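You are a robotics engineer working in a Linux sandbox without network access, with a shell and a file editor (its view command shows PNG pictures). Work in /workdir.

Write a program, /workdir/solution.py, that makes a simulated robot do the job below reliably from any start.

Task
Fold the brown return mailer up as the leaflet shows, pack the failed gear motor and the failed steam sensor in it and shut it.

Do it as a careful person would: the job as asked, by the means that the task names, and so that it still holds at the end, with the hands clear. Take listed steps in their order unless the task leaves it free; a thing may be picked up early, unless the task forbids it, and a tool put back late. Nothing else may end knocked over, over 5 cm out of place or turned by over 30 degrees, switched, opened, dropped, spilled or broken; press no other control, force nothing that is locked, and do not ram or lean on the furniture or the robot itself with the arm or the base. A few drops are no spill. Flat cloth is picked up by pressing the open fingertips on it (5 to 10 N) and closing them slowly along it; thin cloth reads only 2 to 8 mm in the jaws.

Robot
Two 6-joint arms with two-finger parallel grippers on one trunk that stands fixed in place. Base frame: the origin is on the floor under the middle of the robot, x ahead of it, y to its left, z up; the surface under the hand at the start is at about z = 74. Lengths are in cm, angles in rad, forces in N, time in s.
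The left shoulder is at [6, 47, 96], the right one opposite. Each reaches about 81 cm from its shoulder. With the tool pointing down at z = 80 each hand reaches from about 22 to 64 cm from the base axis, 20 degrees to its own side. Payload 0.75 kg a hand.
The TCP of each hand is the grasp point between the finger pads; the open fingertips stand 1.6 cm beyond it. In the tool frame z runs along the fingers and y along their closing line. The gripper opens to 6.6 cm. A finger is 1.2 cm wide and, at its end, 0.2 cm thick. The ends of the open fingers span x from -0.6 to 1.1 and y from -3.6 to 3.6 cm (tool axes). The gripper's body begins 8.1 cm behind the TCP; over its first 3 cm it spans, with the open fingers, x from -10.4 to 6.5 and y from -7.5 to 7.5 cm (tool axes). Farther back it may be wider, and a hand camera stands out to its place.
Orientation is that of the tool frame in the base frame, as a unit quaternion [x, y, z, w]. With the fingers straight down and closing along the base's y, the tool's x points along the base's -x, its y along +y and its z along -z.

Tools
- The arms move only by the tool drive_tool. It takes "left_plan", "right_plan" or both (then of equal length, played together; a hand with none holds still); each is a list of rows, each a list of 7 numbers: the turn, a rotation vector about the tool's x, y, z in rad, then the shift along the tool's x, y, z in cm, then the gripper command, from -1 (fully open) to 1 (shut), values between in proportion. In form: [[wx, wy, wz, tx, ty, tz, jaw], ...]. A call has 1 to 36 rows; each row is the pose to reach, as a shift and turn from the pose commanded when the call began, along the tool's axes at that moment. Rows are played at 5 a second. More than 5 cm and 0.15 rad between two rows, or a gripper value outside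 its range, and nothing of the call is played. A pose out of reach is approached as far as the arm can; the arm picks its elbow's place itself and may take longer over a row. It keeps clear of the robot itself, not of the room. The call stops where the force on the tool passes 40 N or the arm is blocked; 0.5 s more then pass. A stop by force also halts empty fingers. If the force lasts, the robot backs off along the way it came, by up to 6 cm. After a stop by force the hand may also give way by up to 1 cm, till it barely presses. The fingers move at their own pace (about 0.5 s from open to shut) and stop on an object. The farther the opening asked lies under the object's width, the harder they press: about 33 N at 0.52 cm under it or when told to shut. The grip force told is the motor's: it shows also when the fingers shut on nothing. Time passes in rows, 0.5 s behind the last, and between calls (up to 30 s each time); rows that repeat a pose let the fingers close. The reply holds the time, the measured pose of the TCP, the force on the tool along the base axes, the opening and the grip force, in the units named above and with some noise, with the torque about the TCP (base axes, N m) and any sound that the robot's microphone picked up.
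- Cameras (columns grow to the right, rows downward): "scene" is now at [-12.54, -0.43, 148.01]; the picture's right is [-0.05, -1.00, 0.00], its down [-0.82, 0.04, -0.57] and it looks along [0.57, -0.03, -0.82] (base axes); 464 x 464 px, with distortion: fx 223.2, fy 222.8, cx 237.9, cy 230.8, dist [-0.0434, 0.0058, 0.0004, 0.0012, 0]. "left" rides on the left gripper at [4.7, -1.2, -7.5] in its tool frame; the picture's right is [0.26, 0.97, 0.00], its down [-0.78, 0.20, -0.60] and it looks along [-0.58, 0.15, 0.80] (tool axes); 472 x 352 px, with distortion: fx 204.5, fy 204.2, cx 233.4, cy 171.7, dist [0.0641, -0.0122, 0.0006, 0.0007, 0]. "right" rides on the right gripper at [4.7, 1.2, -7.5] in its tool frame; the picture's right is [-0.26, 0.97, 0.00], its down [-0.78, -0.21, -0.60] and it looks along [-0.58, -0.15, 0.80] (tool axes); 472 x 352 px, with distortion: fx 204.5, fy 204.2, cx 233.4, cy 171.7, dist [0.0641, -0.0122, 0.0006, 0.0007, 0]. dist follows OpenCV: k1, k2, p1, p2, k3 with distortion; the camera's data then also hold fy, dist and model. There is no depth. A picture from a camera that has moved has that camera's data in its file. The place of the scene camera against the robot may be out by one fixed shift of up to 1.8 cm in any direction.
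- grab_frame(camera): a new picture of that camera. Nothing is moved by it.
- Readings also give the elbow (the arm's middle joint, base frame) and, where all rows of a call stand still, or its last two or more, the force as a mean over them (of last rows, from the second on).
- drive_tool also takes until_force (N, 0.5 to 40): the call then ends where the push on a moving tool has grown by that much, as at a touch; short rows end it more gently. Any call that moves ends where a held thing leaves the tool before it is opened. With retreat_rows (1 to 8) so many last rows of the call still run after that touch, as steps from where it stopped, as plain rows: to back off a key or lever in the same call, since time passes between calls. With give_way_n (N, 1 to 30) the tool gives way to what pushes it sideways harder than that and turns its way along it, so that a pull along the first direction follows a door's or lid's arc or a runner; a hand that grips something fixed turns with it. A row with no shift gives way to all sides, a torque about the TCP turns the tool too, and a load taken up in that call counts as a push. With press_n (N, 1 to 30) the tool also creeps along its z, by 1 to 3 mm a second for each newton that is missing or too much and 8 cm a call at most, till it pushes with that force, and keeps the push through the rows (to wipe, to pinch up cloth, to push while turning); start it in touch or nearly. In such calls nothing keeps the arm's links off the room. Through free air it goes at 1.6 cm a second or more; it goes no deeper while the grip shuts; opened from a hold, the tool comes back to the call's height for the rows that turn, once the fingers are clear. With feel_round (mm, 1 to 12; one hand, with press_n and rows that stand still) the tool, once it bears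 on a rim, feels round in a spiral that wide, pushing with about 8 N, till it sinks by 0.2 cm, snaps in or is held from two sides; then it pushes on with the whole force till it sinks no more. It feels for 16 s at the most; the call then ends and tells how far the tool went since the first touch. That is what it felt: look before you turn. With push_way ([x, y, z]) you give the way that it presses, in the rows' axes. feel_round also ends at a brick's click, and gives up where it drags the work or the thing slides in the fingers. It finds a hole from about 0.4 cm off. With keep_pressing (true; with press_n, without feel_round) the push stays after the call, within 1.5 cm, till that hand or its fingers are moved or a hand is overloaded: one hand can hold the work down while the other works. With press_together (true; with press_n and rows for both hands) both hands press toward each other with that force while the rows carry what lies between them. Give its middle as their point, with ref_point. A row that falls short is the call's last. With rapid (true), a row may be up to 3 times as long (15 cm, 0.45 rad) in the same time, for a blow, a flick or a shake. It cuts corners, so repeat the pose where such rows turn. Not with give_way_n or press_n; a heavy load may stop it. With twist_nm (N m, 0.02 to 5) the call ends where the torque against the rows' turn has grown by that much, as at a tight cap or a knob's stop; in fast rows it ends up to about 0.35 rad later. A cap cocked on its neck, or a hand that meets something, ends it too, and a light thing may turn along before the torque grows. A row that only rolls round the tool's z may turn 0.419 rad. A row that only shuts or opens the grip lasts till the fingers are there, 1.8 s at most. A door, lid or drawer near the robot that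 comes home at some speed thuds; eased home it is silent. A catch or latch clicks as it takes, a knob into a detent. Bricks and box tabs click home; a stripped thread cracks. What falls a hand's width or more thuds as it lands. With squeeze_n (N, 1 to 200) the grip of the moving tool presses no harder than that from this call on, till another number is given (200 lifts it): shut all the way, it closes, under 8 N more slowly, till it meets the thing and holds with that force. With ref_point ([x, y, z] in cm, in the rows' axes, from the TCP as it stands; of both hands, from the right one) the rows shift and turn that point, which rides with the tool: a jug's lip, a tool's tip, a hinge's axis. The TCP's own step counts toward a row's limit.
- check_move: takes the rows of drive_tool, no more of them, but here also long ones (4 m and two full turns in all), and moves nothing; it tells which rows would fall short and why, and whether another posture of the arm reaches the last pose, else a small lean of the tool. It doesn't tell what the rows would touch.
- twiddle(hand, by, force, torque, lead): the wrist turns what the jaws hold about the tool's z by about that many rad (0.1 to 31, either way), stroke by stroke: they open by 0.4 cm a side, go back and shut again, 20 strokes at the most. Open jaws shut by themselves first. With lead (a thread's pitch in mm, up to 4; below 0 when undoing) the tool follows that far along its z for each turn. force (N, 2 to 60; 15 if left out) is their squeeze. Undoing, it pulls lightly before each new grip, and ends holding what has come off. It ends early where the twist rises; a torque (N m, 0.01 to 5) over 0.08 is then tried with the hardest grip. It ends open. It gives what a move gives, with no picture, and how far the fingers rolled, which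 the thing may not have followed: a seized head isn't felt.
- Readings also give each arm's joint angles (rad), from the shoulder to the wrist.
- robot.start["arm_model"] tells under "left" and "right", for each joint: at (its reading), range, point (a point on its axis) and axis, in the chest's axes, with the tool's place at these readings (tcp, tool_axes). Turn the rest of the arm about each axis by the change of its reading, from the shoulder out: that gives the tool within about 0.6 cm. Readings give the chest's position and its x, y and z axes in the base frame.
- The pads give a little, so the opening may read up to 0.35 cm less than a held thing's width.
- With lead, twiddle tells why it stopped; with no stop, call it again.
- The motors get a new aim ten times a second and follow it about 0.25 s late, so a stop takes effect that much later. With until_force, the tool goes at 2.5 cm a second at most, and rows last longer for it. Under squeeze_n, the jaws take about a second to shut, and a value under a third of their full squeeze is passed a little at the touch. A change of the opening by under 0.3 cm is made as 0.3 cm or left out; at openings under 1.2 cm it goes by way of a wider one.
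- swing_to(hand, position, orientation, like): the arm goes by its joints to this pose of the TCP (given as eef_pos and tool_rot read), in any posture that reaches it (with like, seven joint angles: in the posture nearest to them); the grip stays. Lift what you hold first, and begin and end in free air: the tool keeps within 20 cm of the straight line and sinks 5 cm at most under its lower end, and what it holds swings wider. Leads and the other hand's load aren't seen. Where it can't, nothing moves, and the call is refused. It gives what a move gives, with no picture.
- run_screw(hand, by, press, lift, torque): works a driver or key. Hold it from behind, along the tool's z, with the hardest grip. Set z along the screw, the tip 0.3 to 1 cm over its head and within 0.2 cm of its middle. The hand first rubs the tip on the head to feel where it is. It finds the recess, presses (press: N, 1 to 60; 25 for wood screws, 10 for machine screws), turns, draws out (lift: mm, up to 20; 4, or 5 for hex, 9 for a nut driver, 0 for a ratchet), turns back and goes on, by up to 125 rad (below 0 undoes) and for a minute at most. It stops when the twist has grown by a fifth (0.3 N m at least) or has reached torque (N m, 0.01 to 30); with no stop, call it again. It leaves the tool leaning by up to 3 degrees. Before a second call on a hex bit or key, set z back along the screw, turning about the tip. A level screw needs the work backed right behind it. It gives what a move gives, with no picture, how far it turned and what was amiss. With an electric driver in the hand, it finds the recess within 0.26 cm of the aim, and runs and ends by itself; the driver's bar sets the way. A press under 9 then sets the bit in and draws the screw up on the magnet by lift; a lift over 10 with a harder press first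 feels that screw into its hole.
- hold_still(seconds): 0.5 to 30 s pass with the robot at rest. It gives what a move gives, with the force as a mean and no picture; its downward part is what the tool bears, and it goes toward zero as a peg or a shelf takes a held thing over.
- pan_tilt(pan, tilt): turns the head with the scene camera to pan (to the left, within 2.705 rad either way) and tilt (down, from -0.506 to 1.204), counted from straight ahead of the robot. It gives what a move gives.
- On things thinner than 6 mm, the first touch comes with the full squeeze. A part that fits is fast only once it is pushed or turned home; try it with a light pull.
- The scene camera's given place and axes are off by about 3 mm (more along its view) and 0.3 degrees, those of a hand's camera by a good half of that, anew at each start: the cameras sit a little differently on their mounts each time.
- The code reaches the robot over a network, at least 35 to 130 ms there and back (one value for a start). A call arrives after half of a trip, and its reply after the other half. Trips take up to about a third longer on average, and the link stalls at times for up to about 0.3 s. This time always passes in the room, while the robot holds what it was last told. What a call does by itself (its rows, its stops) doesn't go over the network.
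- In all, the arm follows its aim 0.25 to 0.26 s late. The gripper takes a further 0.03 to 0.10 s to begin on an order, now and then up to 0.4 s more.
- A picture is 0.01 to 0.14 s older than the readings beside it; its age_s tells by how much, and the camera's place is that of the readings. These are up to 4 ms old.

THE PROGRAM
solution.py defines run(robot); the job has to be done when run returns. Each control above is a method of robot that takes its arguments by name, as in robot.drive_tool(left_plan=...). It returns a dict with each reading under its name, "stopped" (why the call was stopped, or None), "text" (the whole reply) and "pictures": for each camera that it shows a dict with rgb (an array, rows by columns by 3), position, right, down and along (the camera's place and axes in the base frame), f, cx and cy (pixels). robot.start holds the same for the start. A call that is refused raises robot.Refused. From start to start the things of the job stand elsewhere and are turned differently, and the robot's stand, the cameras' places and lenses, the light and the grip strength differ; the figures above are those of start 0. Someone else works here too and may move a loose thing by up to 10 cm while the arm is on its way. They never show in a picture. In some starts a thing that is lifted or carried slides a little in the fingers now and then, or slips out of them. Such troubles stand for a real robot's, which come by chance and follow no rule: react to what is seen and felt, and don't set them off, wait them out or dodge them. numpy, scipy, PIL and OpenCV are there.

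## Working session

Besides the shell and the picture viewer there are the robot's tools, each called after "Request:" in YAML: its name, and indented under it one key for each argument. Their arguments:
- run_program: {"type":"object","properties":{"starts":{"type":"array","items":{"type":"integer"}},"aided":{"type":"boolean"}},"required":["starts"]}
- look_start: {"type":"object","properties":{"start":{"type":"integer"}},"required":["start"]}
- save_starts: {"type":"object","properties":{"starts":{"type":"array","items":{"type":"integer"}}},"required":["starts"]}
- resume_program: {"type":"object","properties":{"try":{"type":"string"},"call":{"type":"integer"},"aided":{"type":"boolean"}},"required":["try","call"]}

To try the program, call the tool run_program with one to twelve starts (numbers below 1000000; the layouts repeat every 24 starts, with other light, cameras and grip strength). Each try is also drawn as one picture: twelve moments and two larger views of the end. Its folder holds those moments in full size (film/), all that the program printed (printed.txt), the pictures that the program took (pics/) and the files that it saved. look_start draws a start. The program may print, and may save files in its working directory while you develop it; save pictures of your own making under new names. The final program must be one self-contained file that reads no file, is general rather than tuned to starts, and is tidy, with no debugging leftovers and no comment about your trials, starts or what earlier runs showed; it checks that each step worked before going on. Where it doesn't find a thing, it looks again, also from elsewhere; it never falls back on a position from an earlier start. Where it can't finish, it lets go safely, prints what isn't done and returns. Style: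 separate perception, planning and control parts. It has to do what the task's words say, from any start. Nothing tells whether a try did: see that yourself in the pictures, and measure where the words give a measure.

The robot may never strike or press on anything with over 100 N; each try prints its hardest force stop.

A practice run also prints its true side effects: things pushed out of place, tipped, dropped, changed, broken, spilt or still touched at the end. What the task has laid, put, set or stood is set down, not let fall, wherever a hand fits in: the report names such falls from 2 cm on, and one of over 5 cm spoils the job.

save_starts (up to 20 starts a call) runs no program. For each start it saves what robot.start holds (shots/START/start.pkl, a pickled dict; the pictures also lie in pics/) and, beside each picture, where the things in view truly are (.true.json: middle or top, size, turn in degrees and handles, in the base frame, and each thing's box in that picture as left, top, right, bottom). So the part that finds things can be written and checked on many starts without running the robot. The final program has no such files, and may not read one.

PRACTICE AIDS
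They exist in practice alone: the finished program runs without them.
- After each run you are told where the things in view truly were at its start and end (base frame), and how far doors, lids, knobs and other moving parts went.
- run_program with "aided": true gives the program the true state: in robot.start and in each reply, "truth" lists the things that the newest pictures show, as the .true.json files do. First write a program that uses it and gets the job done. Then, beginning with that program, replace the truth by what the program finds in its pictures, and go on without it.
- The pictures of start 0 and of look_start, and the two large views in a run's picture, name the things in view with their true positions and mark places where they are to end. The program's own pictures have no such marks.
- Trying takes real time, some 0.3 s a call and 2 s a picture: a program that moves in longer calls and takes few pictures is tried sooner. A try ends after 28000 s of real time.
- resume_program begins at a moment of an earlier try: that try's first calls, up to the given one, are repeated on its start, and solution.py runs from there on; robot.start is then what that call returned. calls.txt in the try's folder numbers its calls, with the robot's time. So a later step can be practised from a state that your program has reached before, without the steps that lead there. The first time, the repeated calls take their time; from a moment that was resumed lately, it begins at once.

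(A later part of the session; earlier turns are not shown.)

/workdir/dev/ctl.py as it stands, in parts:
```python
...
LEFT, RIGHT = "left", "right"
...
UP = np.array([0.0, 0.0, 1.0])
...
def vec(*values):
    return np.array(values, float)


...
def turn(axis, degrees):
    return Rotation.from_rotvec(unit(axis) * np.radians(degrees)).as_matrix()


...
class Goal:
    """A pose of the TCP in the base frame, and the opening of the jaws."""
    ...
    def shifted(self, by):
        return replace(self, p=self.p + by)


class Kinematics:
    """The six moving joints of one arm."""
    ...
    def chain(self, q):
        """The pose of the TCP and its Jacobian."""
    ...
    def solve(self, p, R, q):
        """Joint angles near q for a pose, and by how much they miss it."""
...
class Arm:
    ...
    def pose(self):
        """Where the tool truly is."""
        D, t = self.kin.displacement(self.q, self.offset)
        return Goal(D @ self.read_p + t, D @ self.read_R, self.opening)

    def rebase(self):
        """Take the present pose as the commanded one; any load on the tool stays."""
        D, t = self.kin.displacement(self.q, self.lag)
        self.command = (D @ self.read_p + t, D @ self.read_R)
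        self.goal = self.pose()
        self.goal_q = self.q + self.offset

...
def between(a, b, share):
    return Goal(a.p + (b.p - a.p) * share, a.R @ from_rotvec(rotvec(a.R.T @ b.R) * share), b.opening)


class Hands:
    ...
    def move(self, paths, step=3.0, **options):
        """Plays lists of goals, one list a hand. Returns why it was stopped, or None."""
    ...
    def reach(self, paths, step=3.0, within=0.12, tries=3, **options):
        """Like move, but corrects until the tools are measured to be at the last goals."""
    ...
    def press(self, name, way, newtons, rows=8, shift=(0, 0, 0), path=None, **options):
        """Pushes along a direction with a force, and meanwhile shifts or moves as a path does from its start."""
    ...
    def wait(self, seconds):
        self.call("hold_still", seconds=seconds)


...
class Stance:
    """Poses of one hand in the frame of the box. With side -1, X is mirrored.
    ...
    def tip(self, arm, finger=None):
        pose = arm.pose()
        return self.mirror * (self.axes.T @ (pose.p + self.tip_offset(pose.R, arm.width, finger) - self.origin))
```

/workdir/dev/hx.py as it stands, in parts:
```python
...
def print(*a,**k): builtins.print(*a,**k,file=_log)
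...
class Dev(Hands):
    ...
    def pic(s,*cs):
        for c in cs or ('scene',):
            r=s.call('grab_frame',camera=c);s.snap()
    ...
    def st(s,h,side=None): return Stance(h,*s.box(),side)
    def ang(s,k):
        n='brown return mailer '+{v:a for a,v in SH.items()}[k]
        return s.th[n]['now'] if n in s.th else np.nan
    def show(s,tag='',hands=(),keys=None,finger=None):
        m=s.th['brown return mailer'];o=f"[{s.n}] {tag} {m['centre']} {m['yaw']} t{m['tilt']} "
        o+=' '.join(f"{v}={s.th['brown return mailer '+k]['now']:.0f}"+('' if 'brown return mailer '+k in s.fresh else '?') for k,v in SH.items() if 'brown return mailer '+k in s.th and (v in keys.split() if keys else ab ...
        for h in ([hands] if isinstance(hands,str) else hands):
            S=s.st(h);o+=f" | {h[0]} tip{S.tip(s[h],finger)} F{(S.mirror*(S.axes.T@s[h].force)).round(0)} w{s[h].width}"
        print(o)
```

```bash
cd /workdir/dev; cat > sn.py <<'E'
from hx import *
def snaps(start):
    o=[]
    for f in glob.glob(f'/workdir/tmp/snaps/{start}_*.pkl'):
        for k,v in pickle.load(open(f,'rb')).items(): o.append((os.path.getmtime(f),k[0],v))
    return sorted(o,key=lambda a:a[:2])
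E
python - <<'E'
from sn import *
for m,t,(arms,n,th,_) in snaps(23):
    mm=th['brown return mailer'];S=Stance(LEFT,vec(*mm['centre'][:2],74),turn(UP,mm['yaw']));a=arms[LEFT]
    print(t,n,S.tip(a,(0,1,0)),S.tip(a,(0,-1,0)),a.width,S.axes.T@a.pose().R[:,2])
E
python mont.py 029 3 1.3 004 005 008 009 014 ; ls /workdir/runs/029_start23/pics
```

```text
6.0 5 [ 3.92 -4.49  0.97] [  3.92 -11.08   0.73] 6.59 [ 0.03  0.04 -1.  ]
8.3 6 [ 3.57 -4.41  0.38] [  3.53 -10.99   0.1 ] 6.59 [ 0.05  0.04 -1.  ]
10.5 7 [ 3.55 -4.4   0.38] [  3.53 -10.98   0.1 ] 6.59 [ 0.05  0.04 -1.  ]
17.1 9 [ 3.58 -4.48  0.38] [  3.49 -10.65   0.11] 6.18 [ 0.06  0.04 -1.  ]
18.4 10 [ 3.57 -4.44  0.4 ] [  3.48 -10.61   0.62] 6.18 [ 0.06 -0.03 -1.  ]
19.6 11 [ 3.54 -4.46  0.39] [  3.45 -10.55   1.13] 6.14 [ 0.06 -0.12 -0.99]
20.8 12 [ 3.53 -4.43  0.43] [  3.45 -10.44   1.71] 6.14 [ 0.06 -0.21 -0.98]
22.1 14 [ 3.51 -4.45  0.43] [  3.41 -10.27   2.25] 6.1 [ 0.07 -0.3  -0.95]
0.0 0 [20.05 -0.42 28.59] [13.55 -1.51 28.67] 6.59 [ 0.01 -0.03 -1.  ]
6.3 4 [ 4.51 -4.56  0.88] [  4.49 -11.15   0.67] 6.59 [ 0.3   0.03 -0.95]
8.5 5 [ 4.05 -4.43  0.61] [  4.06 -11.01   0.34] 6.59 [ 0.32  0.04 -0.95]
14.9 6 [ 4.02 -5.22  0.62] [  4.16 -10.66   0.36] 5.44 [ 0.33  0.04 -0.94]
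17.9 7 [ 3.97 -5.18  0.71] [ 3.99 -8.12  1.92] 3.18 [ 0.35 -0.36 -0.87]
20.6 8 [ 3.58 -6.42  0.66] [ 3.58 -6.42  0.66] 0.0 [ 0.36 -0.69 -0.63]
23.2 10 [ 3.56 -6.42  0.66] [ 3.56 -6.42  0.66] 0.0 [ 0.36 -0.69 -0.62]
28.5 14 [ 3.1  -5.49  0.67] [  3.11 -12.08   0.7 ] 6.59 [ 0.3  -0.   -0.95]
30.7 15 [ 2.75 -5.33  0.6 ] [  2.61 -11.8    0.62] 6.47 [ 0.33  0.   -0.94]
37.7 16 [ 2.81 -5.43  0.63] [  2.7  -10.65   0.6 ] 5.22 [ 0.34  0.01 -0.94]
39.4 17 [ 2.72 -5.34  0.65] [ 2.63 -8.59  1.16] 3.29 [ 0.35 -0.14 -0.92]
41.1 18 [ 2.71 -5.62  0.78] [ 2.69 -6.07  0.94] 0.48 [ 0.37 -0.29 -0.88]
42.7 19 [ 2.67 -5.58  0.64] [ 2.67 -5.58  0.64] 0.0 [ 0.38 -0.43 -0.82]
44.3 21 [ 2.66 -5.53  0.66] [ 2.66 -5.53  0.66] 0.0 [ 0.39 -0.57 -0.73]
000_left.json
000_left.png
000_right.json
000_right.png
000_scene.json
000_scene.png
006_left.json
006_left.png
012_left.json
012_left.png
018_left.json
018_left.pngTraceback (most recent call last):
  File "/workdir/dev/mont.py", line 21, in <module>
    cv2.imwrite('/workdir/tmp/a.png',mont(ims,cols))
                                     ~~~~^^^^^^^^^^
  File "/workdir/dev/mont.py", line 4, in mont
    h=max(i.shape[0] for i in ims);w=max(i.shape[1] for i in ims)
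ValueError: max() iterable argument is empty
```

View /workdir/tmp/a.png

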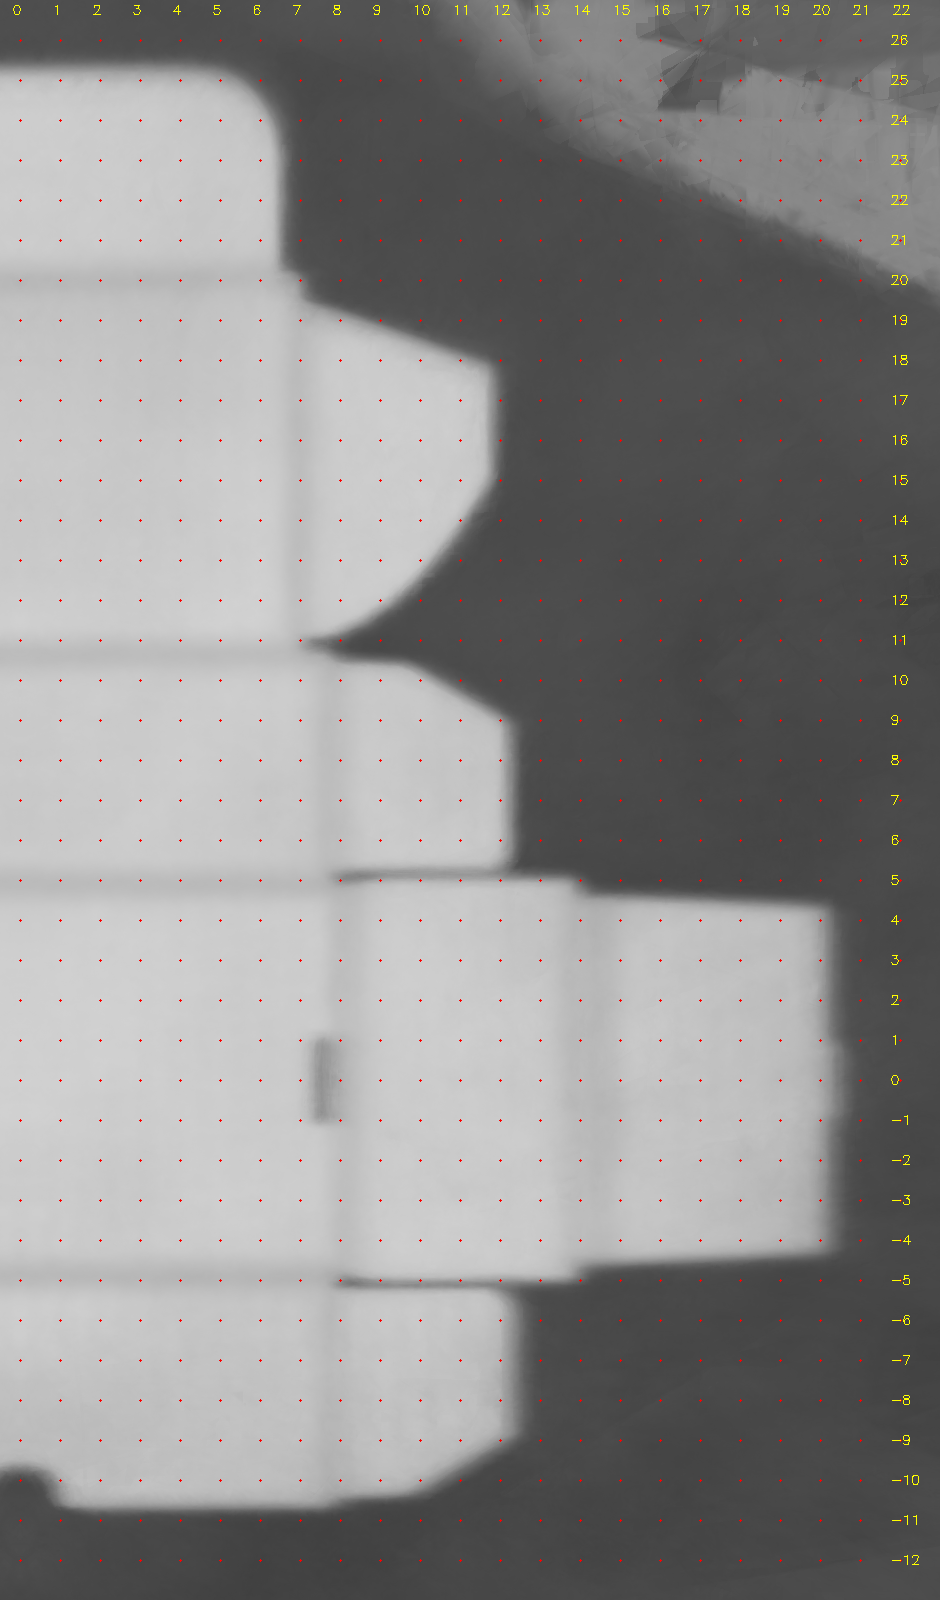

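```bash
cd /workdir/dev; cat > /workdir/solution.py <<'E'
import sys; sys.path.insert(0,'/workdir/dev')
from hx import *
def run(robot):
    b=Dev(robot,23);h=LEFT;S=b.st(h);IN=(0,1,0);OUT=(0,-1,0)
    def G(bank,z=0.3,w=6.6,cmd=None,y=-4.4):
        g=S((4.5,y,z),(0,72,0,bank),w,IN);return replace(g,opening=w if cmd is None else cmd)
    def sh(t): b.show(t,h,finger=IN);print('      out',b.st(h).tip(b[h],OUT),b.last['time'],b.last[h+'_grip_force'])
    b.reach({h:[G(1.2,8),G(1.2,1.0)]});sh('above')
    b.press(h,DN,18,rows=8,keep_pressing=True);sh('press')
    b.press(h,DN,18,path=[G(2)]+[G(2,cmd=0)]*1,squeeze_n=6,keep_pressing=True);sh('squeeze')
    for a in (2,-23):
        b.press(h,DN,18,path=[G(a-25*k/10,w=6.15,cmd=0) for k in range(11)],keep_pressing=True);sh('tilt')
    b.wait(2);sh('held');b.pic('scene')
    p=b[h].pose()
    b.reach({h:[replace(p,opening=6.6).shifted(UP*0.3)]},tries=0);sh('open')
    b.reach({h:[G(-48,z=3),G(0,z=5)]},tries=0);S=b.st(h);b.reach({h:G(0,1.0,y=-4.0)});sh('again')
    b.press(h,DN,20,rows=8,keep_pressing=True);sh('press')
    b.press(h,DN,20,path=[G(0)]+[G(0,cmd=0)]*2,squeeze_n=10,keep_pressing=True);sh('squeeze')
    for a in (0,-10,-20,-30):
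        w=b[h].width
        b.press(h,DN,20,path=[G(a-10*k/5,w=w,cmd=0) for k in range(6)],keep_pressing=True);sh('tilt')
    b.pic(h)
E
python dry.py 23 | grep -v '^\[\|^   *out'
```

```text
time 24.2
```

Request:
run_program:
  starts: [23]
  aided: true

```text
start 23: the program ran to its end; ended at 43 s after 21 calls; force stops 1, the hardest at 52 N; side effects: wr box front is still touched; picture: runs/031_start23/film.png
truly, at the start (base frame, cm): brown return mailer middle [35.1, -1.9, 74.1], turned -82.0 degrees; failed gear motor middle [39.5, 29.3, 74.9], turned -104.0 degrees; brown return mailer inside top [35.5, -1.9, 74.3], turned -82.0 degrees; failed steam sensor middle [30.6, -28.9, 74.9], turned -89.0 degrees; brown return mailer right inner wall middle [37.6, -19.4, 74.1], turned to -0.0 degrees (shut 90.0, open 0.0); brown return mailer right wall top middle [37.2, -16.2, 74.1], turned to -0.0 degrees (shut 90.0, open 0.0); brown return mailer right outer wall middle [36.7, -13.0, 74.1], turned to -0.0 degrees (shut 90.0, open 0.0); brown return mailer right front ear middle [29.0, -13.0, 74.1], turned to -0.0 degrees (shut 90.0, open 0.0); brown return mailer right back ear middle [44.1, -10.8, 74.1], turned to 0.0 degrees (shut 90.0, open 0.0); brown return mailer left inner wall middle [32.6, 15.5, 74.1], turned to -0.0 degrees (shut 90.0, open 0.0); brown return mailer left wall top middle [33.0, 12.4, 74.1], turned to -0.0 degrees (shut 90.0, open 0.0); brown return mailer left outer wall middle [33.5, 9.2, 74.1], turned to -0.0 degrees (shut 90.0, open 0.0); brown return mailer left front ear middle [26.1, 7.0, 74.1], turned to -0.0 degrees (shut 90.0, open 0.0); brown return mailer left back ear middle [41.2, 9.2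, 74.1], turned to 0.0 degrees (shut 90.0, open 0.0); brown return mailer right lid wing middle [51.7, -8.9, 74.1], turned to 0.0 degrees (shut 90.0, open 0.0); brown return mailer front wall middle [27.4, -3.0, 74.1], turned to 0.0 degrees (shut 90.0, open 0.0)
truly, at the end (base frame, cm): brown return mailer middle [34.6, -0.8, 74.2], turned -98.0 degrees; failed gear motor middle [39.5, 29.3, 74.9], turned -104.0 degrees; brown return mailer inside top [35.0, -0.9, 74.3], turned -98.0 degrees; failed steam sensor middle [30.6, -28.9, 74.9], turned -89.0 degrees; brown return mailer front wall middle [26.9, 0.2, 74.1], turned to 0.0 degrees (shut 90.0, open 0.0); brown return mailer left front ear middle [28.4, 10.2, 74.2], turned to 1.1 degrees (shut 90.0, open 0.0); brown return mailer left outer wall middle [36.1, 10.3, 74.2], turned to 0.1 degrees (shut 90.0, open 0.0); brown return mailer left wall top middle [36.5, 13.5, 74.2], turned to 0.8 degrees (shut 90.0, open 0.0); brown return mailer right front ear middle [25.7, -9.8, 74.2], turned to 0.2 degrees (shut 90.0, open 0.0); brown return mailer back wall middle [42.3, -1.9, 74.2], turned to -0.1 degrees (shut 90.0, open 0.0); brown return mailer left inner wall middle [37.0, 16.7, 74.2], turned to 0.6 degrees (shut 90.0, open 0.0); brown return mailer left back ear middle [43.5, 8.2, 74.2], turned to 1.1 degrees (shut 90.0, open 0.0); brown return mailer right outer wall middle [33.1, -12.0, 74.2], turned to 0.1 degrees (shut 90.0, open 0.0); brown return mailer right wall top middle [32.7, -15.2, 74.2], turned to 0.1 degrees (shut 90.0, open 0.0); brown return mailer right back ear middle [40.8, -11.9, 74.2], turned to 0.0 degrees (shut 90.0, open 0.0); brown return mailer right inner wall middle [32.2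, -18.3, 74.2], turned to 0.1 degrees (shut 90.0, open 0.0)
truly, parts that move: brown return mailer right inner wall turns from 90 (shut) to 0 (open) degrees: -0 at the start, -0 to 0.1 on the way, 0.1 at the end; brown return mailer right wall top turns from 90 (shut) to 0 (open) degrees: -0 at the start, -0 to 0.1 on the way, 0.1 at the end; brown return mailer right outer wall turns from 90 (shut) to 0 (open) degrees: -0 at the start, -0.2 to 0.2 on the way, 0.1 at the end; brown return mailer right front ear turns from 90 (shut) to 0 (open) degrees: -0 at the start, -0 to 0.2 on the way, 0.2 at the end; brown return mailer right back ear turns from 90 (shut) to 0 (open) degrees: 0 at the start, -0.1 to 0 on the way, 0 at the end; brown return mailer left inner wall turns from 90 (shut) to 0 (open) degrees: -0 at the start, -0 to 0.7 on the way, 0.6 at the end; brown return mailer left wall top turns from 90 (shut) to 0 (open) degrees: -0 at the start, -0 to 1.1 on the way, 0.8 at the end; brown return mailer left outer wall turns from 90 (shut) to 0 (open) degrees: -0 at the start, -0.2 to 3.6 on the way, 0.1 at the end
```

```bash
/workdir/dev/lg
```

```text
/workdir/runs/031_start23
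[4] above [35.1, -1.9, 74.1] -82.0 t0  | l tip[ 4.36 -4.54  0.97] F[ 1. -2. -4.] w6.59
      out [  4.38 -11.13   0.89] 6.2 0.1
[5] press [35.1, -2.0, 74.1] -82.0 t0  | l tip[ 3.82 -4.24  0.6 ] F[16. -6. 18.] w6.51
      out [  3.73 -10.75   0.49] 8.4 0.1
[6] squeeze [35.2, -2.0, 74.1] -82.0 t0  | l tip[ 3.75 -4.33  0.62] F[ 9. -4. 15.] w6.36
      out [  3.67 -10.69   0.51] 14.1 4.4
[7] tilt [35.2, -2.1, 74.1] -82.0 t0  | l tip[ 3.59 -4.42  0.73] F[ 6. -0. 12.] w4.0
      out [ 3.56 -8.1   2.3 ] 16.8 0.1
[8] tilt [34.9, -2.1, 74.1] -81.0 t0  | l tip[ 3.55 -4.85  0.69] F[ 9. -1. 16.] w0.0
      out [ 3.55 -4.85  0.69] 19.4 0.1
[9] held [34.9, -2.1, 74.1] -81.0 t0  | l tip[ 3.53 -4.85  0.69] F[12. -2. 21.] w0.0
      out [ 3.53 -4.85  0.69] 22.0 0.1
  !! 11 ['stopped in row 1 (left hand): the force on the tool passed its limit at 52 N (the readings are from after the stop); the commanded pose is now the measured one']
[11] open [34.6, -2.3, 74.7] -82.0 t4 lfe=3 lbe=3 lo=4 | l tip[ 3.3  -4.69  0.88] F[ 1. -1.  2.] w5.03
      out [ 3.13 -7.83  4.8 ] 23.2 0.0
[14] again [34.6, -0.7, 74.2] -98.0 t0 lbe=1 | l tip[ 3.33 -5.3   1.07] F[-1.  0.  2.] w6.59
      out [  2.52 -11.84   1.07] 27.6 0.1
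[15] press [34.7, -0.8, 74.2] -98.0 t0 lbe=1 | l tip[ 3.39 -5.4   0.59] F[ 7. -6. 19.] w6.51
      out [  2.49 -11.85   0.63] 29.8 0.1
[16] squeeze [34.6, -0.8, 74.2] -98.0 t0 lbe=1 | l tip[ 2.76 -7.6   0.66] F[ 4. -3. 17.] w2.07
      out [ 2.51 -9.65  0.66] 36.0 4.4
[17] tilt [34.6, -0.8, 74.2] -98.0 t0 lfe=1 lbe=1 | l tip[ 2.69 -7.79  0.65] F[ 6. -3. 20.] w0.0
      out [ 2.69 -7.79  0.65] 37.6 23.3
[18] tilt [34.6, -0.8, 74.2] -98.0 t0 lfe=1 lbe=1 | l tip[ 2.69 -7.71  0.63] F[ 8. -4. 22.] w0.0
      out [ 2.69 -7.71  0.63] 39.2 23.3
[19] tilt [34.6, -0.8, 74.2] -98.0 t0 lfe=1 lbe=1 | l tip[ 2.69 -7.63  0.67] F[ 9. -3. 21.] w0.0
      out [ 2.69 -7.63  0.67] 41.0 22.9
[20] tilt [34.6, -0.8, 74.2] -98.0 t0 lfe=1 lbe=1 | l tip[ 2.67 -7.6   0.66] F[ 7. -3. 20.] w0.0
      out [ 2.67 -7.6   0.66] 42.6 22.8
```

```bash
cd /workdir/dev; cat > /workdir/solution.py <<'E'
import sys; sys.path.insert(0,'/workdir/dev')
from hx import *
def run(robot):
    b=Dev(robot,23);h=LEFT;IN=(0,1,0);OUT=(0,-1,0)
    for pitch,bank,sq in [(90,1.3,6),(90,2.2,6),(82,1.3,6),(82,2.0,6),(72,2.0,6),(72,2.0,10),(72,1.3,10),(90,1.3,10),(98,1.6,6),(62,2.0,9),(72,2.6,9)]:
        S=b.st(h);z0=0.32+0.95*max(0,np.cos(np.radians(pitch)))
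        def G(bank,z=z0,w=6.6,cmd=None,y=-4.35):
            g=S((4.5,y,z),(0,pitch,0,bank),w,IN);return replace(g,opening=w if cmd is None else cmd)
        def sh(t): S=b.st(h);print('   ',t,S.tip(b[h],IN),S.tip(b[h],OUT),b[h].width,b.last[h+'_grip_force'],'F',b.ang('F'),b.last['time'])
        b.show(f'pitch {pitch} bank {bank} sq {sq}')
        b.reach({h:[G(bank,3),G(bank,z0+0.8)]},tries=2);b.move({h:G(bank,z0+0.05)},step=0.3);sh('down')
        b.press(h,DN,15,rows=6,keep_pressing=True);sh('press')
        b.press(h,DN,15,path=[G(2)]+[G(2,cmd=0)]*1,squeeze_n=sq,keep_pressing=True);sh('squeeze')
        b.press(h,DN,15,path=[G(2-10*k/6,w=6.15,cmd=0) for k in range(7)],keep_pressing=True);sh('tilt')
        b[h].rebase();p=b[h].pose();b.move({h:[replace(p,opening=6.6).shifted(UP*1),replace(p,opening=6.6).shifted(UP*3)]},squeeze_n=200)
E
python dry.py 23 | grep -v '^\[\|^    [a-z]'
```

```text
time 82.60000000000007
```

Request:
run_program:
  starts: [23]
  aided: true

```text
start 23: the program ran to its end; ended at 166 s after 85 calls; force stops 0; side effects: none; picture: runs/032_start23/film.png
truly, at the start (base frame, cm): brown return mailer middle [35.1, -1.9, 74.1], turned -82.0 degrees; failed gear motor middle [39.5, 29.3, 74.9], turned -104.0 degrees; brown return mailer inside top [35.5, -1.9, 74.3], turned -82.0 degrees; failed steam sensor middle [30.6, -28.9, 74.9], turned -89.0 degrees; brown return mailer right inner wall middle [37.6, -19.4, 74.1], turned to -0.0 degrees (shut 90.0, open 0.0); brown return mailer right wall top middle [37.2, -16.2, 74.1], turned to -0.0 degrees (shut 90.0, open 0.0); brown return mailer right outer wall middle [36.7, -13.0, 74.1], turned to -0.0 degrees (shut 90.0, open 0.0); brown return mailer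 right front ear middle [29.0, -13.0, 74.1], turned to -0.0 degrees (shut 90.0, open 0.0); brown return mailer right back ear middle [44.1, -10.8, 74.1], turned to 0.0 degrees (shut 90.0, open 0.0); brown return mailer left inner wall middle [32.6, 15.5, 74.1], turned to -0.0 degrees (shut 90.0, open 0.0); brown return mailer left wall top middle [33.0, 12.4, 74.1], turned to -0.0 degrees (shut 90.0, open 0.0); brown return mailer left outer wall middle [33.5, 9.2, 74.1], turned to -0.0 degrees (shut 90.0, open 0.0); brown return mailer left front ear middle [26.1, 7.0, 74.1], turned to -0.0 degrees (shut 90.0, open 0.0); brown return mailer left back ear middle [41.2, 9.2, 74.1], turned to 0.0 degrees (shut 90.0, open 0.0); brown return mailer right lid wing middle [51.7, -8.9, 74.1], turned to 0.0 degrees (shut 90.0, open 0.0); brown return mailer front wall middle [27.4, -3.0, 74.1], turned to 0.0 degrees (shut 90.0, open 0.0)
truly, at the end (base frame, cm): brown return mailer middle [36.9, -2.5, 74.2], turned -76.0 degrees; failed gear motor middle [39.5, 29.3, 74.9], turned -104.0 degrees; brown return mailer inside top [37.3, -2.5, 74.3], turned -76.0 degrees; failed steam sensor middle [30.6, -28.9, 74.9], turned -89.0 degrees; brown return mailer left front ear middle [27.0, 5.4, 74.2], turned to 0.4 degrees (shut 90.0, open 0.0); brown return mailer front wall middle [29.4, -4.4, 74.2], turned to 0.0 degrees (shut 90.0, open 0.0); brown return mailer left outer wall middle [34.2, 8.4, 74.2], turned to 0.2 degrees (shut 90.0, open 0.0); brown return mailer left wall top middle [33.4, 11.5, 74.2], turned to -0.0 degrees (shut 90.0, open 0.0); brown return mailer left inner wall middle [32.6, 14.6, 74.2], turned to -0.0 degrees (shut 90.0, open 0.0); brown return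 mailer right front ear middle [31.9, -14.2, 74.2], turned to 0.4 degrees (shut 90.0, open 0.0); brown return mailer left back ear middle [41.9, 9.1, 74.2], turned to 0.2 degrees (shut 90.0, open 0.0); brown return mailer back wall middle [44.5, -0.7, 74.2], turned to -0.0 degrees (shut 90.0, open 0.0); brown return mailer right outer wall middle [39.6, -13.5, 74.2], turned to 0.2 degrees (shut 90.0, open 0.0); brown return mailer right wall top middle [40.4, -16.6, 74.2], turned to -0.1 degrees (shut 90.0, open 0.0); brown return mailer right back ear middle [46.8, -10.5, 74.2], turned to 0.2 degrees (shut 90.0, open 0.0); brown return mailer left lid wing middle [49.6, 10.2, 74.2], turned to 0.1 degrees (shut 90.0, open 0.0)
truly, parts that move: brown return mailer right inner wall turns from 90 (shut) to 0 (open) degrees: -0 at the start, -0.1 to -0 on the way, -0 at the end; brown return mailer right wall top turns from 90 (shut) to 0 (open) degrees: -0 at the start, -0.1 to -0 on the way, -0.1 at the end; brown return mailer right outer wall turns from 90 (shut) to 0 (open) degrees: -0 at the start, -0 to 0.5 on the way, 0.2 at the end; brown return mailer right front ear turns from 90 (shut) to 0 (open) degrees: -0 at the start, -0 to 0.4 on the way, 0.4 at the end; brown return mailer right back ear turns from 90 (shut) to 0 (open) degrees: 0 at the start, 0 to 0.2 on the way, 0.2 at the end; brown return mailer left inner wall turns from 90 (shut) to 0 (open) degrees: -0 at the start, -0 to -0 on the way, -0 at the end; brown return mailer left wall top turns from 90 (shut) to 0 (open) degrees: -0 at the start, -0 to -0 on the way, -0 at the end; brown return mailer left outer wall turns from 90 (shut) to 0 (open) degrees: -0 at the start, -0 to 0.2 on the way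, 0.2 at the end
```

```bash
/workdir/dev/lg
```

```text
/workdir/runs/032_start23
[0] pitch 90 bank 1.3 sq 6 [35.1, -1.9, 74.1] -82.0 t0 
    down [ 4.55 -4.61  0.36] [  4.53 -11.19   0.26] 6.59 0.1 F 0.0 6.0
    press [ 4.5  -4.58  0.34] [  4.34 -11.13   0.2 ] 6.55 0.1 F 0.1 7.8
    squeeze [ 4.48 -4.65  0.36] [  4.38 -10.64   0.23] 5.99 5.7 F 0.2 13.4
    tilt [ 4.55 -4.74  0.39] [ 4.48 -9.24  1.07] 4.55 0.1 F 0.1 16.0
[8] pitch 90 bank 2.2 sq 6 [35.1, -2.0, 74.2] -82.0 t0 
    down [ 4.35 -4.25  0.38] [  4.37 -10.8    0.15] 6.55 0.0 F 0.4 20.2
    press [ 4.24 -4.18  0.35] [  4.08 -10.68   0.08] 6.51 0.0 F 0.4 22.0
    squeeze [ 4.19 -4.27  0.35] [  4.03 -10.7    0.1 ] 6.44 8.2 F 0.6 27.6
    tilt [ 4.26 -4.22  0.37] [  4.08 -10.56   1.2 ] 6.4 7.0 F 11.5 29.4
[15] pitch 82 bank 1.3 sq 6 [35.2, -2.0, 74.2] -82.0 t0 
    down [ 4.3  -4.22  0.74] [  4.28 -10.81   0.55] 6.59 0.0 F -0.3 34.9
    press [ 4.34 -4.26  0.46] [  4.17 -10.8    0.27] 6.55 0.1 F 0.1 36.8
    squeeze [ 4.28 -4.24  0.46] [  4.12 -10.68   0.29] 6.44 6.0 F 0.3 42.3
    tilt [ 4.26 -4.2   0.48] [  4.1  -10.54   1.38] 6.4 4.8 F 11.2 44.1
[23] pitch 82 bank 2.0 sq 6 [35.3, -2.1, 74.2] -82.0 t0 
    down [ 4.71 -4.3   0.47] [  4.69 -10.88   0.2 ] 6.59 0.1 F 0.0 50.0
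    press [ 4.68 -4.26  0.43] [  4.59 -10.84   0.18] 6.59 0.0 F 0.1 51.8
    squeeze [ 4.67 -4.29  0.45] [  4.6  -10.69   0.18] 6.4 4.4 F 0.1 57.4
    tilt [ 4.72 -4.29  0.48] [  4.8  -10.46   1.32] 6.22 6.4 F 11.2 59.9
[31] pitch 72 bank 2.0 sq 6 [35.3, -2.2, 74.2] -81.0 t0 
    down [ 4.52 -4.31  0.71] [  4.48 -10.9    0.47] 6.59 0.1 F 0.1 64.4
    press [ 4.41 -4.25  0.58] [  4.34 -10.84   0.34] 6.59 0.1 F 0.1 66.2
    squeeze [ 4.1  -5.65  0.62] [  4.25 -10.67   0.41] 5.03 4.3 F 0.5 71.8
    tilt [ 4.04 -5.81  0.7 ] [ 4.06 -7.9   0.96] 2.11 1.0 F 0.0 74.5
[38] pitch 72 bank 2.0 sq 10 [35.6, -2.2, 74.2] -80.0 t0 
    down [ 4.36 -4.2   0.84] [  4.33 -10.78   0.58] 6.59 0.0 F 0.0 80.0
    press [ 4.19 -4.16  0.64] [  4.24 -10.75   0.36] 6.59 0.1 F 0.0 81.8
    squeeze [ 4.1  -5.09  0.6 ] [  4.26 -10.59   0.36] 5.51 8.0 F 0.1 87.5
    tilt [ 4.1  -5.12  0.65] [  4.26 -10.58   1.36] 5.51 8.0 F 9.9 89.3
[46] pitch 72 bank 1.3 sq 10 [35.9, -2.2, 74.2] -79.0 t0 
    down [ 4.42 -4.3   0.78] [  4.4  -10.89   0.61] 6.59 0.1 F 0.1 93.6
    press [ 4.25 -4.23  0.61] [  4.11 -10.78   0.47] 6.55 0.1 F 0.1 95.4
    squeeze [ 3.94 -5.2   0.61] [  4.02 -10.71   0.45] 5.51 7.9 F 0.1 101.0
    tilt [ 4.04 -5.    0.66] [  4.15 -10.42   1.46] 5.48 9.3 F 10.0 102.8
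[53] pitch 90 bank 1.3 sq 10 [36.2, -2.4, 74.2] -78.0 t0 
    down [ 4.76 -4.3   0.37] [  4.77 -10.89   0.2 ] 6.59 0.0 F 0.1 108.3
    press [ 4.71 -4.27  0.36] [  4.6  -10.81   0.16] 6.55 0.0 F 0.1 110.1
    squeeze [ 4.66 -4.25  0.36] [  4.56 -10.6    0.16] 6.36 9.1 F 0.1 115.7
    tilt [ 4.63 -4.3   0.37] [  4.52 -10.52   1.28] 6.29 9.7 F 11.3 118.2
[61] pitch 98 bank 1.6 sq 6 [36.2, -2.4, 74.2] -78.0 t0 
    down [ 4.61 -4.4   0.39] [  4.59 -10.98   0.26] 6.59 0.0 F 0.1 123.2
    press [ 4.55 -4.36  0.37] [  4.39 -10.95   0.19] 6.59 0.1 F 0.1 125.0
    squeeze [ 4.65 -4.38  0.36] [  4.49 -10.59   0.17] 6.22 7.3 F 0.1 130.6
    tilt [ 4.64 -4.37  0.38] [  4.48 -10.49   1.21] 6.18 5.5 F 10.4 132.4
[69] pitch 62 bank 2.0 sq 9 [36.2, -2.5, 74.2] -78.0 t0 
    down [ 4.42 -4.41  0.88] [  4.45 -10.99   0.63] 6.59 0.1 F 0.1 138.3
    press [ 4.   -4.26  0.77] [  4.04 -10.85   0.5 ] 6.59 0.1 F 0.1 140.1
    squeeze [ 3.82 -5.78  0.77] [  4.02 -10.62   0.54] 4.85 5.9 F 0.1 145.7
    tilt [ 3.74 -5.94  0.82] [ 3.81 -8.69  1.16] 2.77 0.9 F 0.0 148.1
[77] pitch 72 bank 2.6 sq 9 [36.6, -2.6, 74.2] -77.0 t0 
    down [ 4.63 -4.24  0.78] [  4.65 -10.83   0.46] 6.59 0.0 F 0.0 153.5
    press [ 4.47 -4.25  0.72] [  4.58 -10.83   0.35] 6.59 0.7 F 0.0 155.3
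    squeeze [ 4.32 -5.72  0.61] [  4.46 -10.63   0.38] 4.92 5.9 F 0.3 161.0
    tilt [ 4.34 -5.89  0.68] [ 4.37 -8.39  0.99] 2.52 0.1 F 0.0 164.1
```

```bash
cd /workdir/dev; cat > ops.py <<'E'
from hx import *
def sind(a): return np.sin(np.radians(a))
def cosd(a): return np.cos(np.radians(a))
def lift_edge(b,h,S,at,out,angle,aim,span=6.2,pitch=85,roll=0,hold=2,N=16,sq=8):
    """inner tip at `at` (x,y), outer finger toward `out`"""
    IN=tuple(-np.array(out));sg=1 if (out[1]>0 if aim==0 else out[0]>0) else -1
    if aim==-90: sg=-sg
    z0=0.32+0.95*max(0,cosd(pitch))
    def G(tilt,z=z0,w=6.6,cmd=None):
        g=S((*at,z),(aim,pitch,roll,sg*tilt),w,IN);return replace(g,opening=w if cmd is None else cmd)
    def sh(t): T=b.st(h);b.show(t+f' in{T.tip(b[h],IN)} out{T.tip(b[h],out)} w{b[h].width} t{b.last["time"]}')
    b.reach({h:[G(-1.7,5),G(-1.7,z0+0.8)]},tries=2);b.move({h:G(-1.7,z0+0.05)},step=0.3)
    b.press(h,DN,N,rows=6,keep_pressing=True);sh('press')
    b.press(h,DN,N,path=[G(0),G(0,cmd=0)],squeeze_n=sq,keep_pressing=True);sh('squeeze')
    w=b[h].width;n=int(angle/2.5)
    b.press(h,DN,N,path=[G(angle*k/n,w=w,cmd=0) for k in range(n+1)],keep_pressing=True);sh('tilt')
    if hold: b.wait(hold)
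def let_go(b,h,up=3):
    b[h].rebase();p=b[h].pose();z=p.R[:,2];w=b[h].width
    b.move({h:[replace(p,opening=w).shifted(UP*0.6),replace(p,opening=6.6).shifted(UP*1.2-z),replace(p,opening=6.6).shifted(UP*up-4*z)]},step=1.0,squeeze_n=200)
def wall_grip(S,s,th,X=10,r=4.2,beta=55,w=0,back=0):
    return S((X+back*cosd(beta),s*(4.9+(r+back*sind(beta))*cosd(th)),0.15+(r+back*sind(beta))*sind(th)),(0,beta,0,s*(th-90)),w)
E
cat > /workdir/solution.py <<'E'
import sys; sys.path.insert(0,'/workdir/dev')
from ops import *
def run(robot):
    b=Dev(robot,23);h=RIGHT;S=b.st(h)
    b.move({LEFT:b.st(LEFT)((22,0,20),(0,75),0)})
    lift_edge(b,h,S,(9.4,4.25),(0,1,0),58,0)
    b.pic('scene');let_go(b,h,8);b.show('free')
    b.move({h:S((20,0,16),(0,75),6.6)});b.show('free');b.pic('scene')
    S=b.st(h)
    b.reach({h:[wall_grip(S,1,60,w=4,back=7),wall_grip(S,1,43,w=4,back=6),wall_grip(S,1,43,w=4)]});b.show('around',h);b.pic(h)
    b.move({h:wall_grip(S,1,43)});b.show('pinch',h)
    for t0,t1 in((43,75),(75,105),(105,125),(125,140)):
        b.move({h:[wall_grip(S,1,t) for t in np.linspace(t0,t1,6)[1:]]});b.show(f'fold {t1}',h)
    b.reach({h:wall_grip(S,1,140)});b.show('fold',h);b.pic(h,'scene');b.wait(3)
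    b.move({h:[wall_grip(S,1,t) for t in np.linspace(140,80,10)[1:]]});b.show('back',h)
    b.move({h:[wall_grip(S,1,80,w=3),wall_grip(S,1,80,w=3,back=7)]});b.show('free',h);b.pic('scene')
E
python dry.py 23 | grep -v '^\[\|^    [a-z]'; python -c "
import pickle,numpy as np
m=pickle.load(open('/workdir/shots/23/start.pkl','rb'))['arm_model'];print(np.degrees(m['left']['range']).round().tolist())"
```

```text
   CHECK call 6 right ['table'] [ 42.5  -11.21  74.72] [ 0.97  0.73  1.88 -1.77  0.54  0.91]
   CHECK call 9 right ['table'] [ 42.35 -11.26  75.13] [ 1.01  0.76  1.91 -1.94  0.68  1.1 ]
[[-175.0, 175.0], [-104.0, 70.0], [0.0, 0.0], [2.0, 178.0], [-175.0, 175.0], [-105.0, 126.0], [-175.0, 175.0]]Traceback (most recent call last):
  File "/workdir/dev/dry.py", line 53, in <module>
    runpy.run_path('/workdir/solution.py')['run'](f);print('time',f.r['time'])
    ~~~~~~~~~~~~~~~~~~~~~~~~~~~~~~~~~~~~~~~~~~~~~^^^
  File "/workdir/solution.py", line 10, in run
    b.reach({h:[wall_grip(S,1,60,w=4,back=7),wall_grip(S,1,43,w=4,back=6),wall_grip(S,1,43,w=4)]});b.show('around',h);b.pic(h)
    ~~~~~~~^^^^^^^^^^^^^^^^^^^^^^^^^^^^^^^^^^^^^^^^^^^^^^^^^^^^^^^^^^^^^^^^^^^^^^^^^^^^^^^^^^^^^^^
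  File "/workdir/dev/hx.py", line 39, in f
    try:r=getattr(Hands,name)(s,*a,**k)
          ~~~~~~~~~~~~~~~~~~~^^^^^^^^^^
  File "/workdir/dev/ctl.py", line 199, in reach
    stopped = self.move(paths, step, **options)
  File "/workdir/dev/hx.py", line 39, in f
    try:r=getattr(Hands,name)(s,*a,**k)
          ~~~~~~~~~~~~~~~~~~~^^^^^^^^^^
  File "/workdir/dev/ctl.py", line 178, in move
    rows[name] += [(*self[name].command_for(between(a, b, k / count)), b.opening)
                     ~~~~~~~~~~~~~~~~~~~~~~^^^^^^^^^^^^^^^^^^^^^^^^^^
  File "/workdir/dev/ctl.py", line 134, in command_for
    raise Trouble(f"the {self.name} hand cannot reach {goal.p.round(1)}")
ctl.Trouble: the right hand cannot reach [ 49.5 -14.4  81.3]
```

```bash
cd /workdir/dev; sed -i 's/w=b\[h\].width;n=int/w=max(b[h].width,5.8);n=int/' ops.py; sed -i 's/h=RIGHT;S/h=LEFT;S/; s/b.move({LEFT:b.st(LEFT)/b.move({RIGHT:b.st(RIGHT)/' ../solution.py; python dry.py 23 2>&1| grep -v '^\[\|^    [a-z]'
```

```text
Traceback (most recent call last):
  File "/workdir/dev/dry.py", line 53, in <module>
  File "/workdir/solution.py", line 13, in run
  File "/workdir/dev/hx.py", line 39, in f
  File "/workdir/dev/ctl.py", line 178, in move
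  File "/workdir/dev/ctl.py", line 134, in command_for
ctl.Trouble: the left hand cannot reach [36.3  9.3 79.2]
```

```bash
cd /workdir/dev; cat > ik.py <<'E'
from ops import *
m=pickle.load(open('/workdir/shots/23/start.pkl','rb'))['arm_model']
K={h:Kinematics(m[h],vec(0,0,96)) for h in SIDE}
def free(h):
    k=copy.deepcopy(K[h]);k.range[3]=k.range[5]=(-9,9);k.range[4]=(-3,3);return k
KF={h:free(h) for h in SIDE}
def scan(h,goals,tag=''):
    q=vec(-0.75*SIDE[h]*(-1 if 0 else 1)*-1,0.3,1.4,0,1.4,-0.75*SIDE[h]*-1) if 0 else vec(-0.78*SIDE[h]*-1,0.3,1.4,0,1.4,0.78*SIDE[h])
    q=vec(0.76,0.3,1.4,0,1.4,0.76);p,R,_=KF[h].chain(q);cur=Goal(p,R,0);out=[]
    for g in goals:
        for k in range(1,11):
            x=between(cur,g,k/10);q,e=KF[h].solve(x.p,x.R,q)
        cur=g;out.append(f"{np.degrees(q).round().astype(int)}"+(f'!{e:.0f}' if e>0.5 else ''))
    print(tag,h,' '.join(out))
def ST(h,x=36,y=0,yaw=-90): return Stance(h,vec(x,y,74),turn(UP,yaw))
E
python - <<'E'
from ik import *
for s in(1,-1):
  for beta in(55,70,40):
    S=ST(LEFT);scan(LEFT,[S((10,0,15),(0,80))]+[wall_grip(S,s,t,beta=beta) for t in(90,60,43,60,90,110,125,140)],f'{s} {beta}')
E
```

```text
1 55 left [ 48  22  89   8  61 -45] [ 35  34 102  54  35 -98] [ 28  52  73  48  71 -75] [ 26  66  51  51  90 -62] [ 28  52  73  48  71 -75] [ 35  34 102  54  35 -98] [  42   29  116  101   14 -151] [  48   30  124  174   22 -227] [  54   35  128  194   42 -249]
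1 70 left [ 48  22  89   8  61 -45] [ 40  35  93  23  41 -66] [ 32  56  58  33  82 -62] [ 29  70  23  42 108 -49]!8 [ 32  56  58  33  82 -62] [ 40  35  93  23  41 -66] [ 48  29 109  -3  14 -43] [  55   29  118 -106   15   60] [  61   34  122 -127   36   82]
1 40 left [ 48  22  89   8  61 -45] [  30   37  107   84   42 -130] [ 25  50  84  65  66 -91] [ 23  61  69  64  80 -75] [ 25  50  84  65  66 -91] [  30   37  107   84   42 -130] [  36   33  119  119   35 -175] [  40   35  126  148   41 -210] [  44   40  129  166   55 -234]
-1 55 left [ 48  22  89   8  61 -45] [  44   25  120   71   26 -109] [  60   24  135  190   24 -230] [  70   31  138  210   47 -248] [  60   24  135  190   24 -230] [  44   25  120   71   26 -109] [ 37  34 106  57  48 -90] [ 33  42  95  55  64 -81] [ 30  53  83  56  79 -72]
-1 70 left [ 48  22  89   8  61 -45] [ 50  26 111  26  30 -61] [ 67  23 127 -94  17  61] [  76   30  130 -112   39   83] [ 67  23 127 -94  17  61] [ 50  26 111  26  30 -61] [ 42  35  96  35  55 -67] [ 37  45  83  39  72 -66] [ 34  57  68  43  89 -61]
-1 40 left [ 48  22  89   8  61 -45] [  39   29  126  106   38 -148] [  52   29  139  162   45 -213] [  60   37  141  181   62 -235] [  52   29  139  162   45 -213] [  39   29  126  106   38 -148] [  33   35  114   82   50 -116] [ 30  42 105  75  62 -99] [ 28  51  95  72  73 -86]
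```

```bash
cd /workdir/dev; cat > /workdir/solution.py <<'E'
import sys; sys.path.insert(0,'/workdir/dev')
from ops import *
def run(robot):
    b=Dev(robot,23);h=LEFT;S=b.st(h);o=RIGHT
    b.move({o:b.st(o)((22,0,20),(0,75),0)})
    lift_edge(b,h,S,(9.4,4.25),(0,1,0),55,0,sq=10,N=18)
    b.pic('scene')
    T=b.st(o);th=b.ang('B') if b.ang('B')>20 else 58
    def P(X,r,n): return T((X,4.9+r*cosd(th)+n*sind(th),0.15+r*sind(th)-n*cosd(th)),(20,35,-90),0)
    b.move({o:[T((16,4,20),(10,70,-90),0),T((16,4,17),(0,35,-90),0)]})
    b.move({o:[P(10,12,-3)]})
    for n in (0,1,2,3):
        b.reach({o:P(10.5,12,n)},tries=1);b.pic(o) if n==3 else 0;b.show(f'wing {n}',o)
    b.move({o:[P(10,12,-3),P(4,13,-3)]})
    for n in (0,2,4,5):
        b.reach({o:P(4,13,n)},tries=1);b.show(f'lid {n}',o)
    b.pic('scene')
    b.move({o:[P(4,13,-4),P(20,13,-4)]})
    let_go(b,h,8);b.show('free')
    b.move({h:S((20,0,16),(0,75),6.6)});b.show('free');b.pic('scene')
E
python dry.py 23 2>&1| grep -v '^\[\|^    [a-z]'
```

```text
time 36.199999999999996
```

Request:
run_program:
  starts: [23]
  aided: true

```text
start 23: the program ran to its end; ended at 52 s after 31 calls; force stops 0; side effects: none; picture: runs/033_start23/film.png
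truly, at the start (base frame, cm): brown return mailer middle [35.1, -1.9, 74.1], turned -82.0 degrees; failed gear motor middle [39.5, 29.3, 74.9], turned -104.0 degrees; brown return mailer inside top [35.5, -1.9, 74.3], turned -82.0 degrees; failed steam sensor middle [30.6, -28.9, 74.9], turned -89.0 degrees; brown return mailer right inner wall middle [37.6, -19.4, 74.1], turned to -0.0 degrees (shut 90.0, open 0.0); brown return mailer right wall top middle [37.2, -16.2, 74.1], turned to -0.0 degrees (shut 90.0, open 0.0); brown return mailer right outer wall middle [36.7, -13.0, 74.1], turned to -0.0 degrees (shut 90.0, open 0.0); brown return mailer right front ear middle [29.0, -13.0, 74.1], turned to -0.0 degrees (shut 90.0, open 0.0); brown return mailer right back ear middle [44.1, -10.8, 74.1], turned to 0.0 degrees (shut 90.0, open 0.0); brown return mailer left inner wall middle [32.6, 15.5, 74.1], turned to -0.0 degrees (shut 90.0, open 0.0); brown return mailer left wall top middle [33.0, 12.4, 74.1], turned to -0.0 degrees (shut 90.0, open 0.0); brown return mailer left outer wall middle [33.5, 9.2, 74.1], turned to -0.0 degrees (shut 90.0, open 0.0); brown return mailer left front ear middle [26.1, 7.0, 74.1], turned to -0.0 degrees (shut 90.0, open 0.0); brown return mailer left back ear middle [41.2, 9.2, 74.1], turned to 0.0 degrees (shut 90.0, open 0.0); brown return mailer right lid wing middle [51.7, -8.9, 74.1], turned to 0.0 degrees (shut 90.0, open 0.0); brown return mailer front wall middle [27.4, -3.0, 74.1], turned to 0.0 degrees (shut 90.0, open 0.0)
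truly, at the end (base frame, cm): brown return mailer middle [29.6, 3.1, 74.2], turned -89.0 degrees; failed gear motor middle [39.5, 29.3, 74.9], turned -104.0 degrees; brown return mailer inside top [30.0, 3.1, 74.3], turned -89.0 degrees; failed steam sensor middle [30.6, -28.9, 74.9], turned -89.0 degrees; brown return mailer left inner wall middle [29.2, 20.7, 74.2], turned to -0.0 degrees (shut 90.0, open 0.0); brown return mailer left wall top middle [29.3, 17.5, 74.2], turned to 0.3 degrees (shut 90.0, open 0.0); brown return mailer left outer wall middle [29.3, 14.3, 74.2], turned to 0.1 degrees (shut 90.0, open 0.0); brown return mailer left back ear middle [37.0, 13.3, 74.2], turned to 0.3 degrees (shut 90.0, open 0.0); brown return mailer left front ear middle [21.7, 13.0, 74.2], turned to -0.0 degrees (shut 90.0, open 0.0); brown return mailer left lid wing middle [44.8, 12.7, 74.2], turned to 1.2 degrees (shut 90.0, open 0.0); brown return mailer right lid wing middle [45.2, -5.9, 74.2], turned to 0.9 degrees (shut 90.0, open 0.0); brown return mailer right inner wall middle [30.0, -14.6, 74.3], turned to 0.7 degrees (shut 90.0, open 0.0); brown return mailer right back ear middle [37.4, -6.9, 74.2], turned to 1.4 degrees (shut 90.0, open 0.0); brown return mailer back wall middle [37.4, 3.2, 74.2], turned to -0.1 degrees (shut 90.0, open 0.0); brown return mailer right wall top middle [29.9, -11.4, 74.2], turned to 0.8 degrees (shut 90.0, open 0.0); brown return mailer right outer wall middle [29.8, -8.2, 74.2], turned to 0.4 degrees (shut 90.0, open 0.0)
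truly, parts that move: brown return mailer right inner wall turns from 90 (shut) to 0 (open) degrees: -0 at the start, -0 to 0.7 on the way, 0.7 at the end; brown return mailer right wall top turns from 90 (shut) to 0 (open) degrees: -0 at the start, -0 to 0.9 on the way, 0.8 at the end; brown return mailer right outer wall turns from 90 (shut) to 0 (open) degrees: -0 at the start, -0 to 0.4 on the way, 0.4 at the end; brown return mailer right front ear turns from 90 (shut) to 0 (open) degrees: -0 at the start, -0 to -0 on the way, -0 at the end; brown return mailer right back ear turns from 90 (shut) to 0 (open) degrees: 0 at the start, 0 to 1.4 on the way, 1.4 at the end; brown return mailer left inner wall turns from 90 (shut) to 0 (open) degrees: -0 at the start, -0 to -0 on the way, -0 at the end; brown return mailer left wall top turns from 90 (shut) to 0 (open) degrees: -0 at the start, -0 to 0.7 on the way, 0.3 at the end; brown return mailer left outer wall turns from 90 (shut) to 0 (open) degrees: -0 at the start, -0 to 3.7 on the way, 0.1 at the end
```

```bash
/workdir/dev/lg; cd /workdir/dev; python mont.py 033 3 1.2 scene right
```

```text
/workdir/runs/033_start23
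[6] press in[9.13 4.42 0.46] out[ 9.05 11.01  0.31] w6.59 t11.9 [35.1, -1.9, 74.2] -82.0 t0 
[7] squeeze in[9.08 4.45 0.47] out[ 9.05 10.41  0.31] w5.96 t17.5 [35.1, -1.9, 74.2] -82.0 t0 
[8] tilt in[8.68 5.62 1.26] out[8.68 5.62 1.26] w0.0 t22.5 [36.2, -1.8, 74.2] -86.0 t0 
[14] wing 0 [36.2, -1.8, 74.2] -86.0 t0  | r tip[10.4  11.2  10.24] F[ 2. -4.  1.] w0.0
[16] wing 1 [36.2, -1.8, 74.2] -86.0 t0  | r tip[10.54 12.23  9.76] F[ 1. -5.  1.] w0.0
[17] wing 2 [36.2, -1.8, 74.2] -86.0 t0  | r tip[10.46 12.93  9.22] F[ 2. -6.  2.] w0.0
[19] wing 3 [36.2, -1.8, 74.2] -86.0 t0  | r tip[10.54 13.8   8.79] F[ 3. -7.  3.] w0.0
[22] lid 0 [36.2, -1.8, 74.2] -86.0 t0  | r tip[ 4.05 11.82 11.07] F[-3.  3.  0.] w0.0
[23] lid 2 [36.2, -1.8, 74.2] -86.0 t0  | r tip[ 3.94 13.4  10.16] F[ 3. -6.  2.] w0.0
[25] lid 4 [36.2, -1.8, 74.2] -86.0 t0  | r tip[ 3.94 15.26  9.07] F[ 4. -7.  3.] w0.0
[26] lid 5 [36.2, -1.8, 74.2] -86.0 t0  | r tip[ 3.97 16.05  8.59] F[ 3. -7.  2.] w0.0
[29] free [33.0, -0.4, 78.9] -85.0 t15 lo=4
[30] free [29.6, 3.1, 74.2] -89.0 t0 rbe=1 lw=1
```

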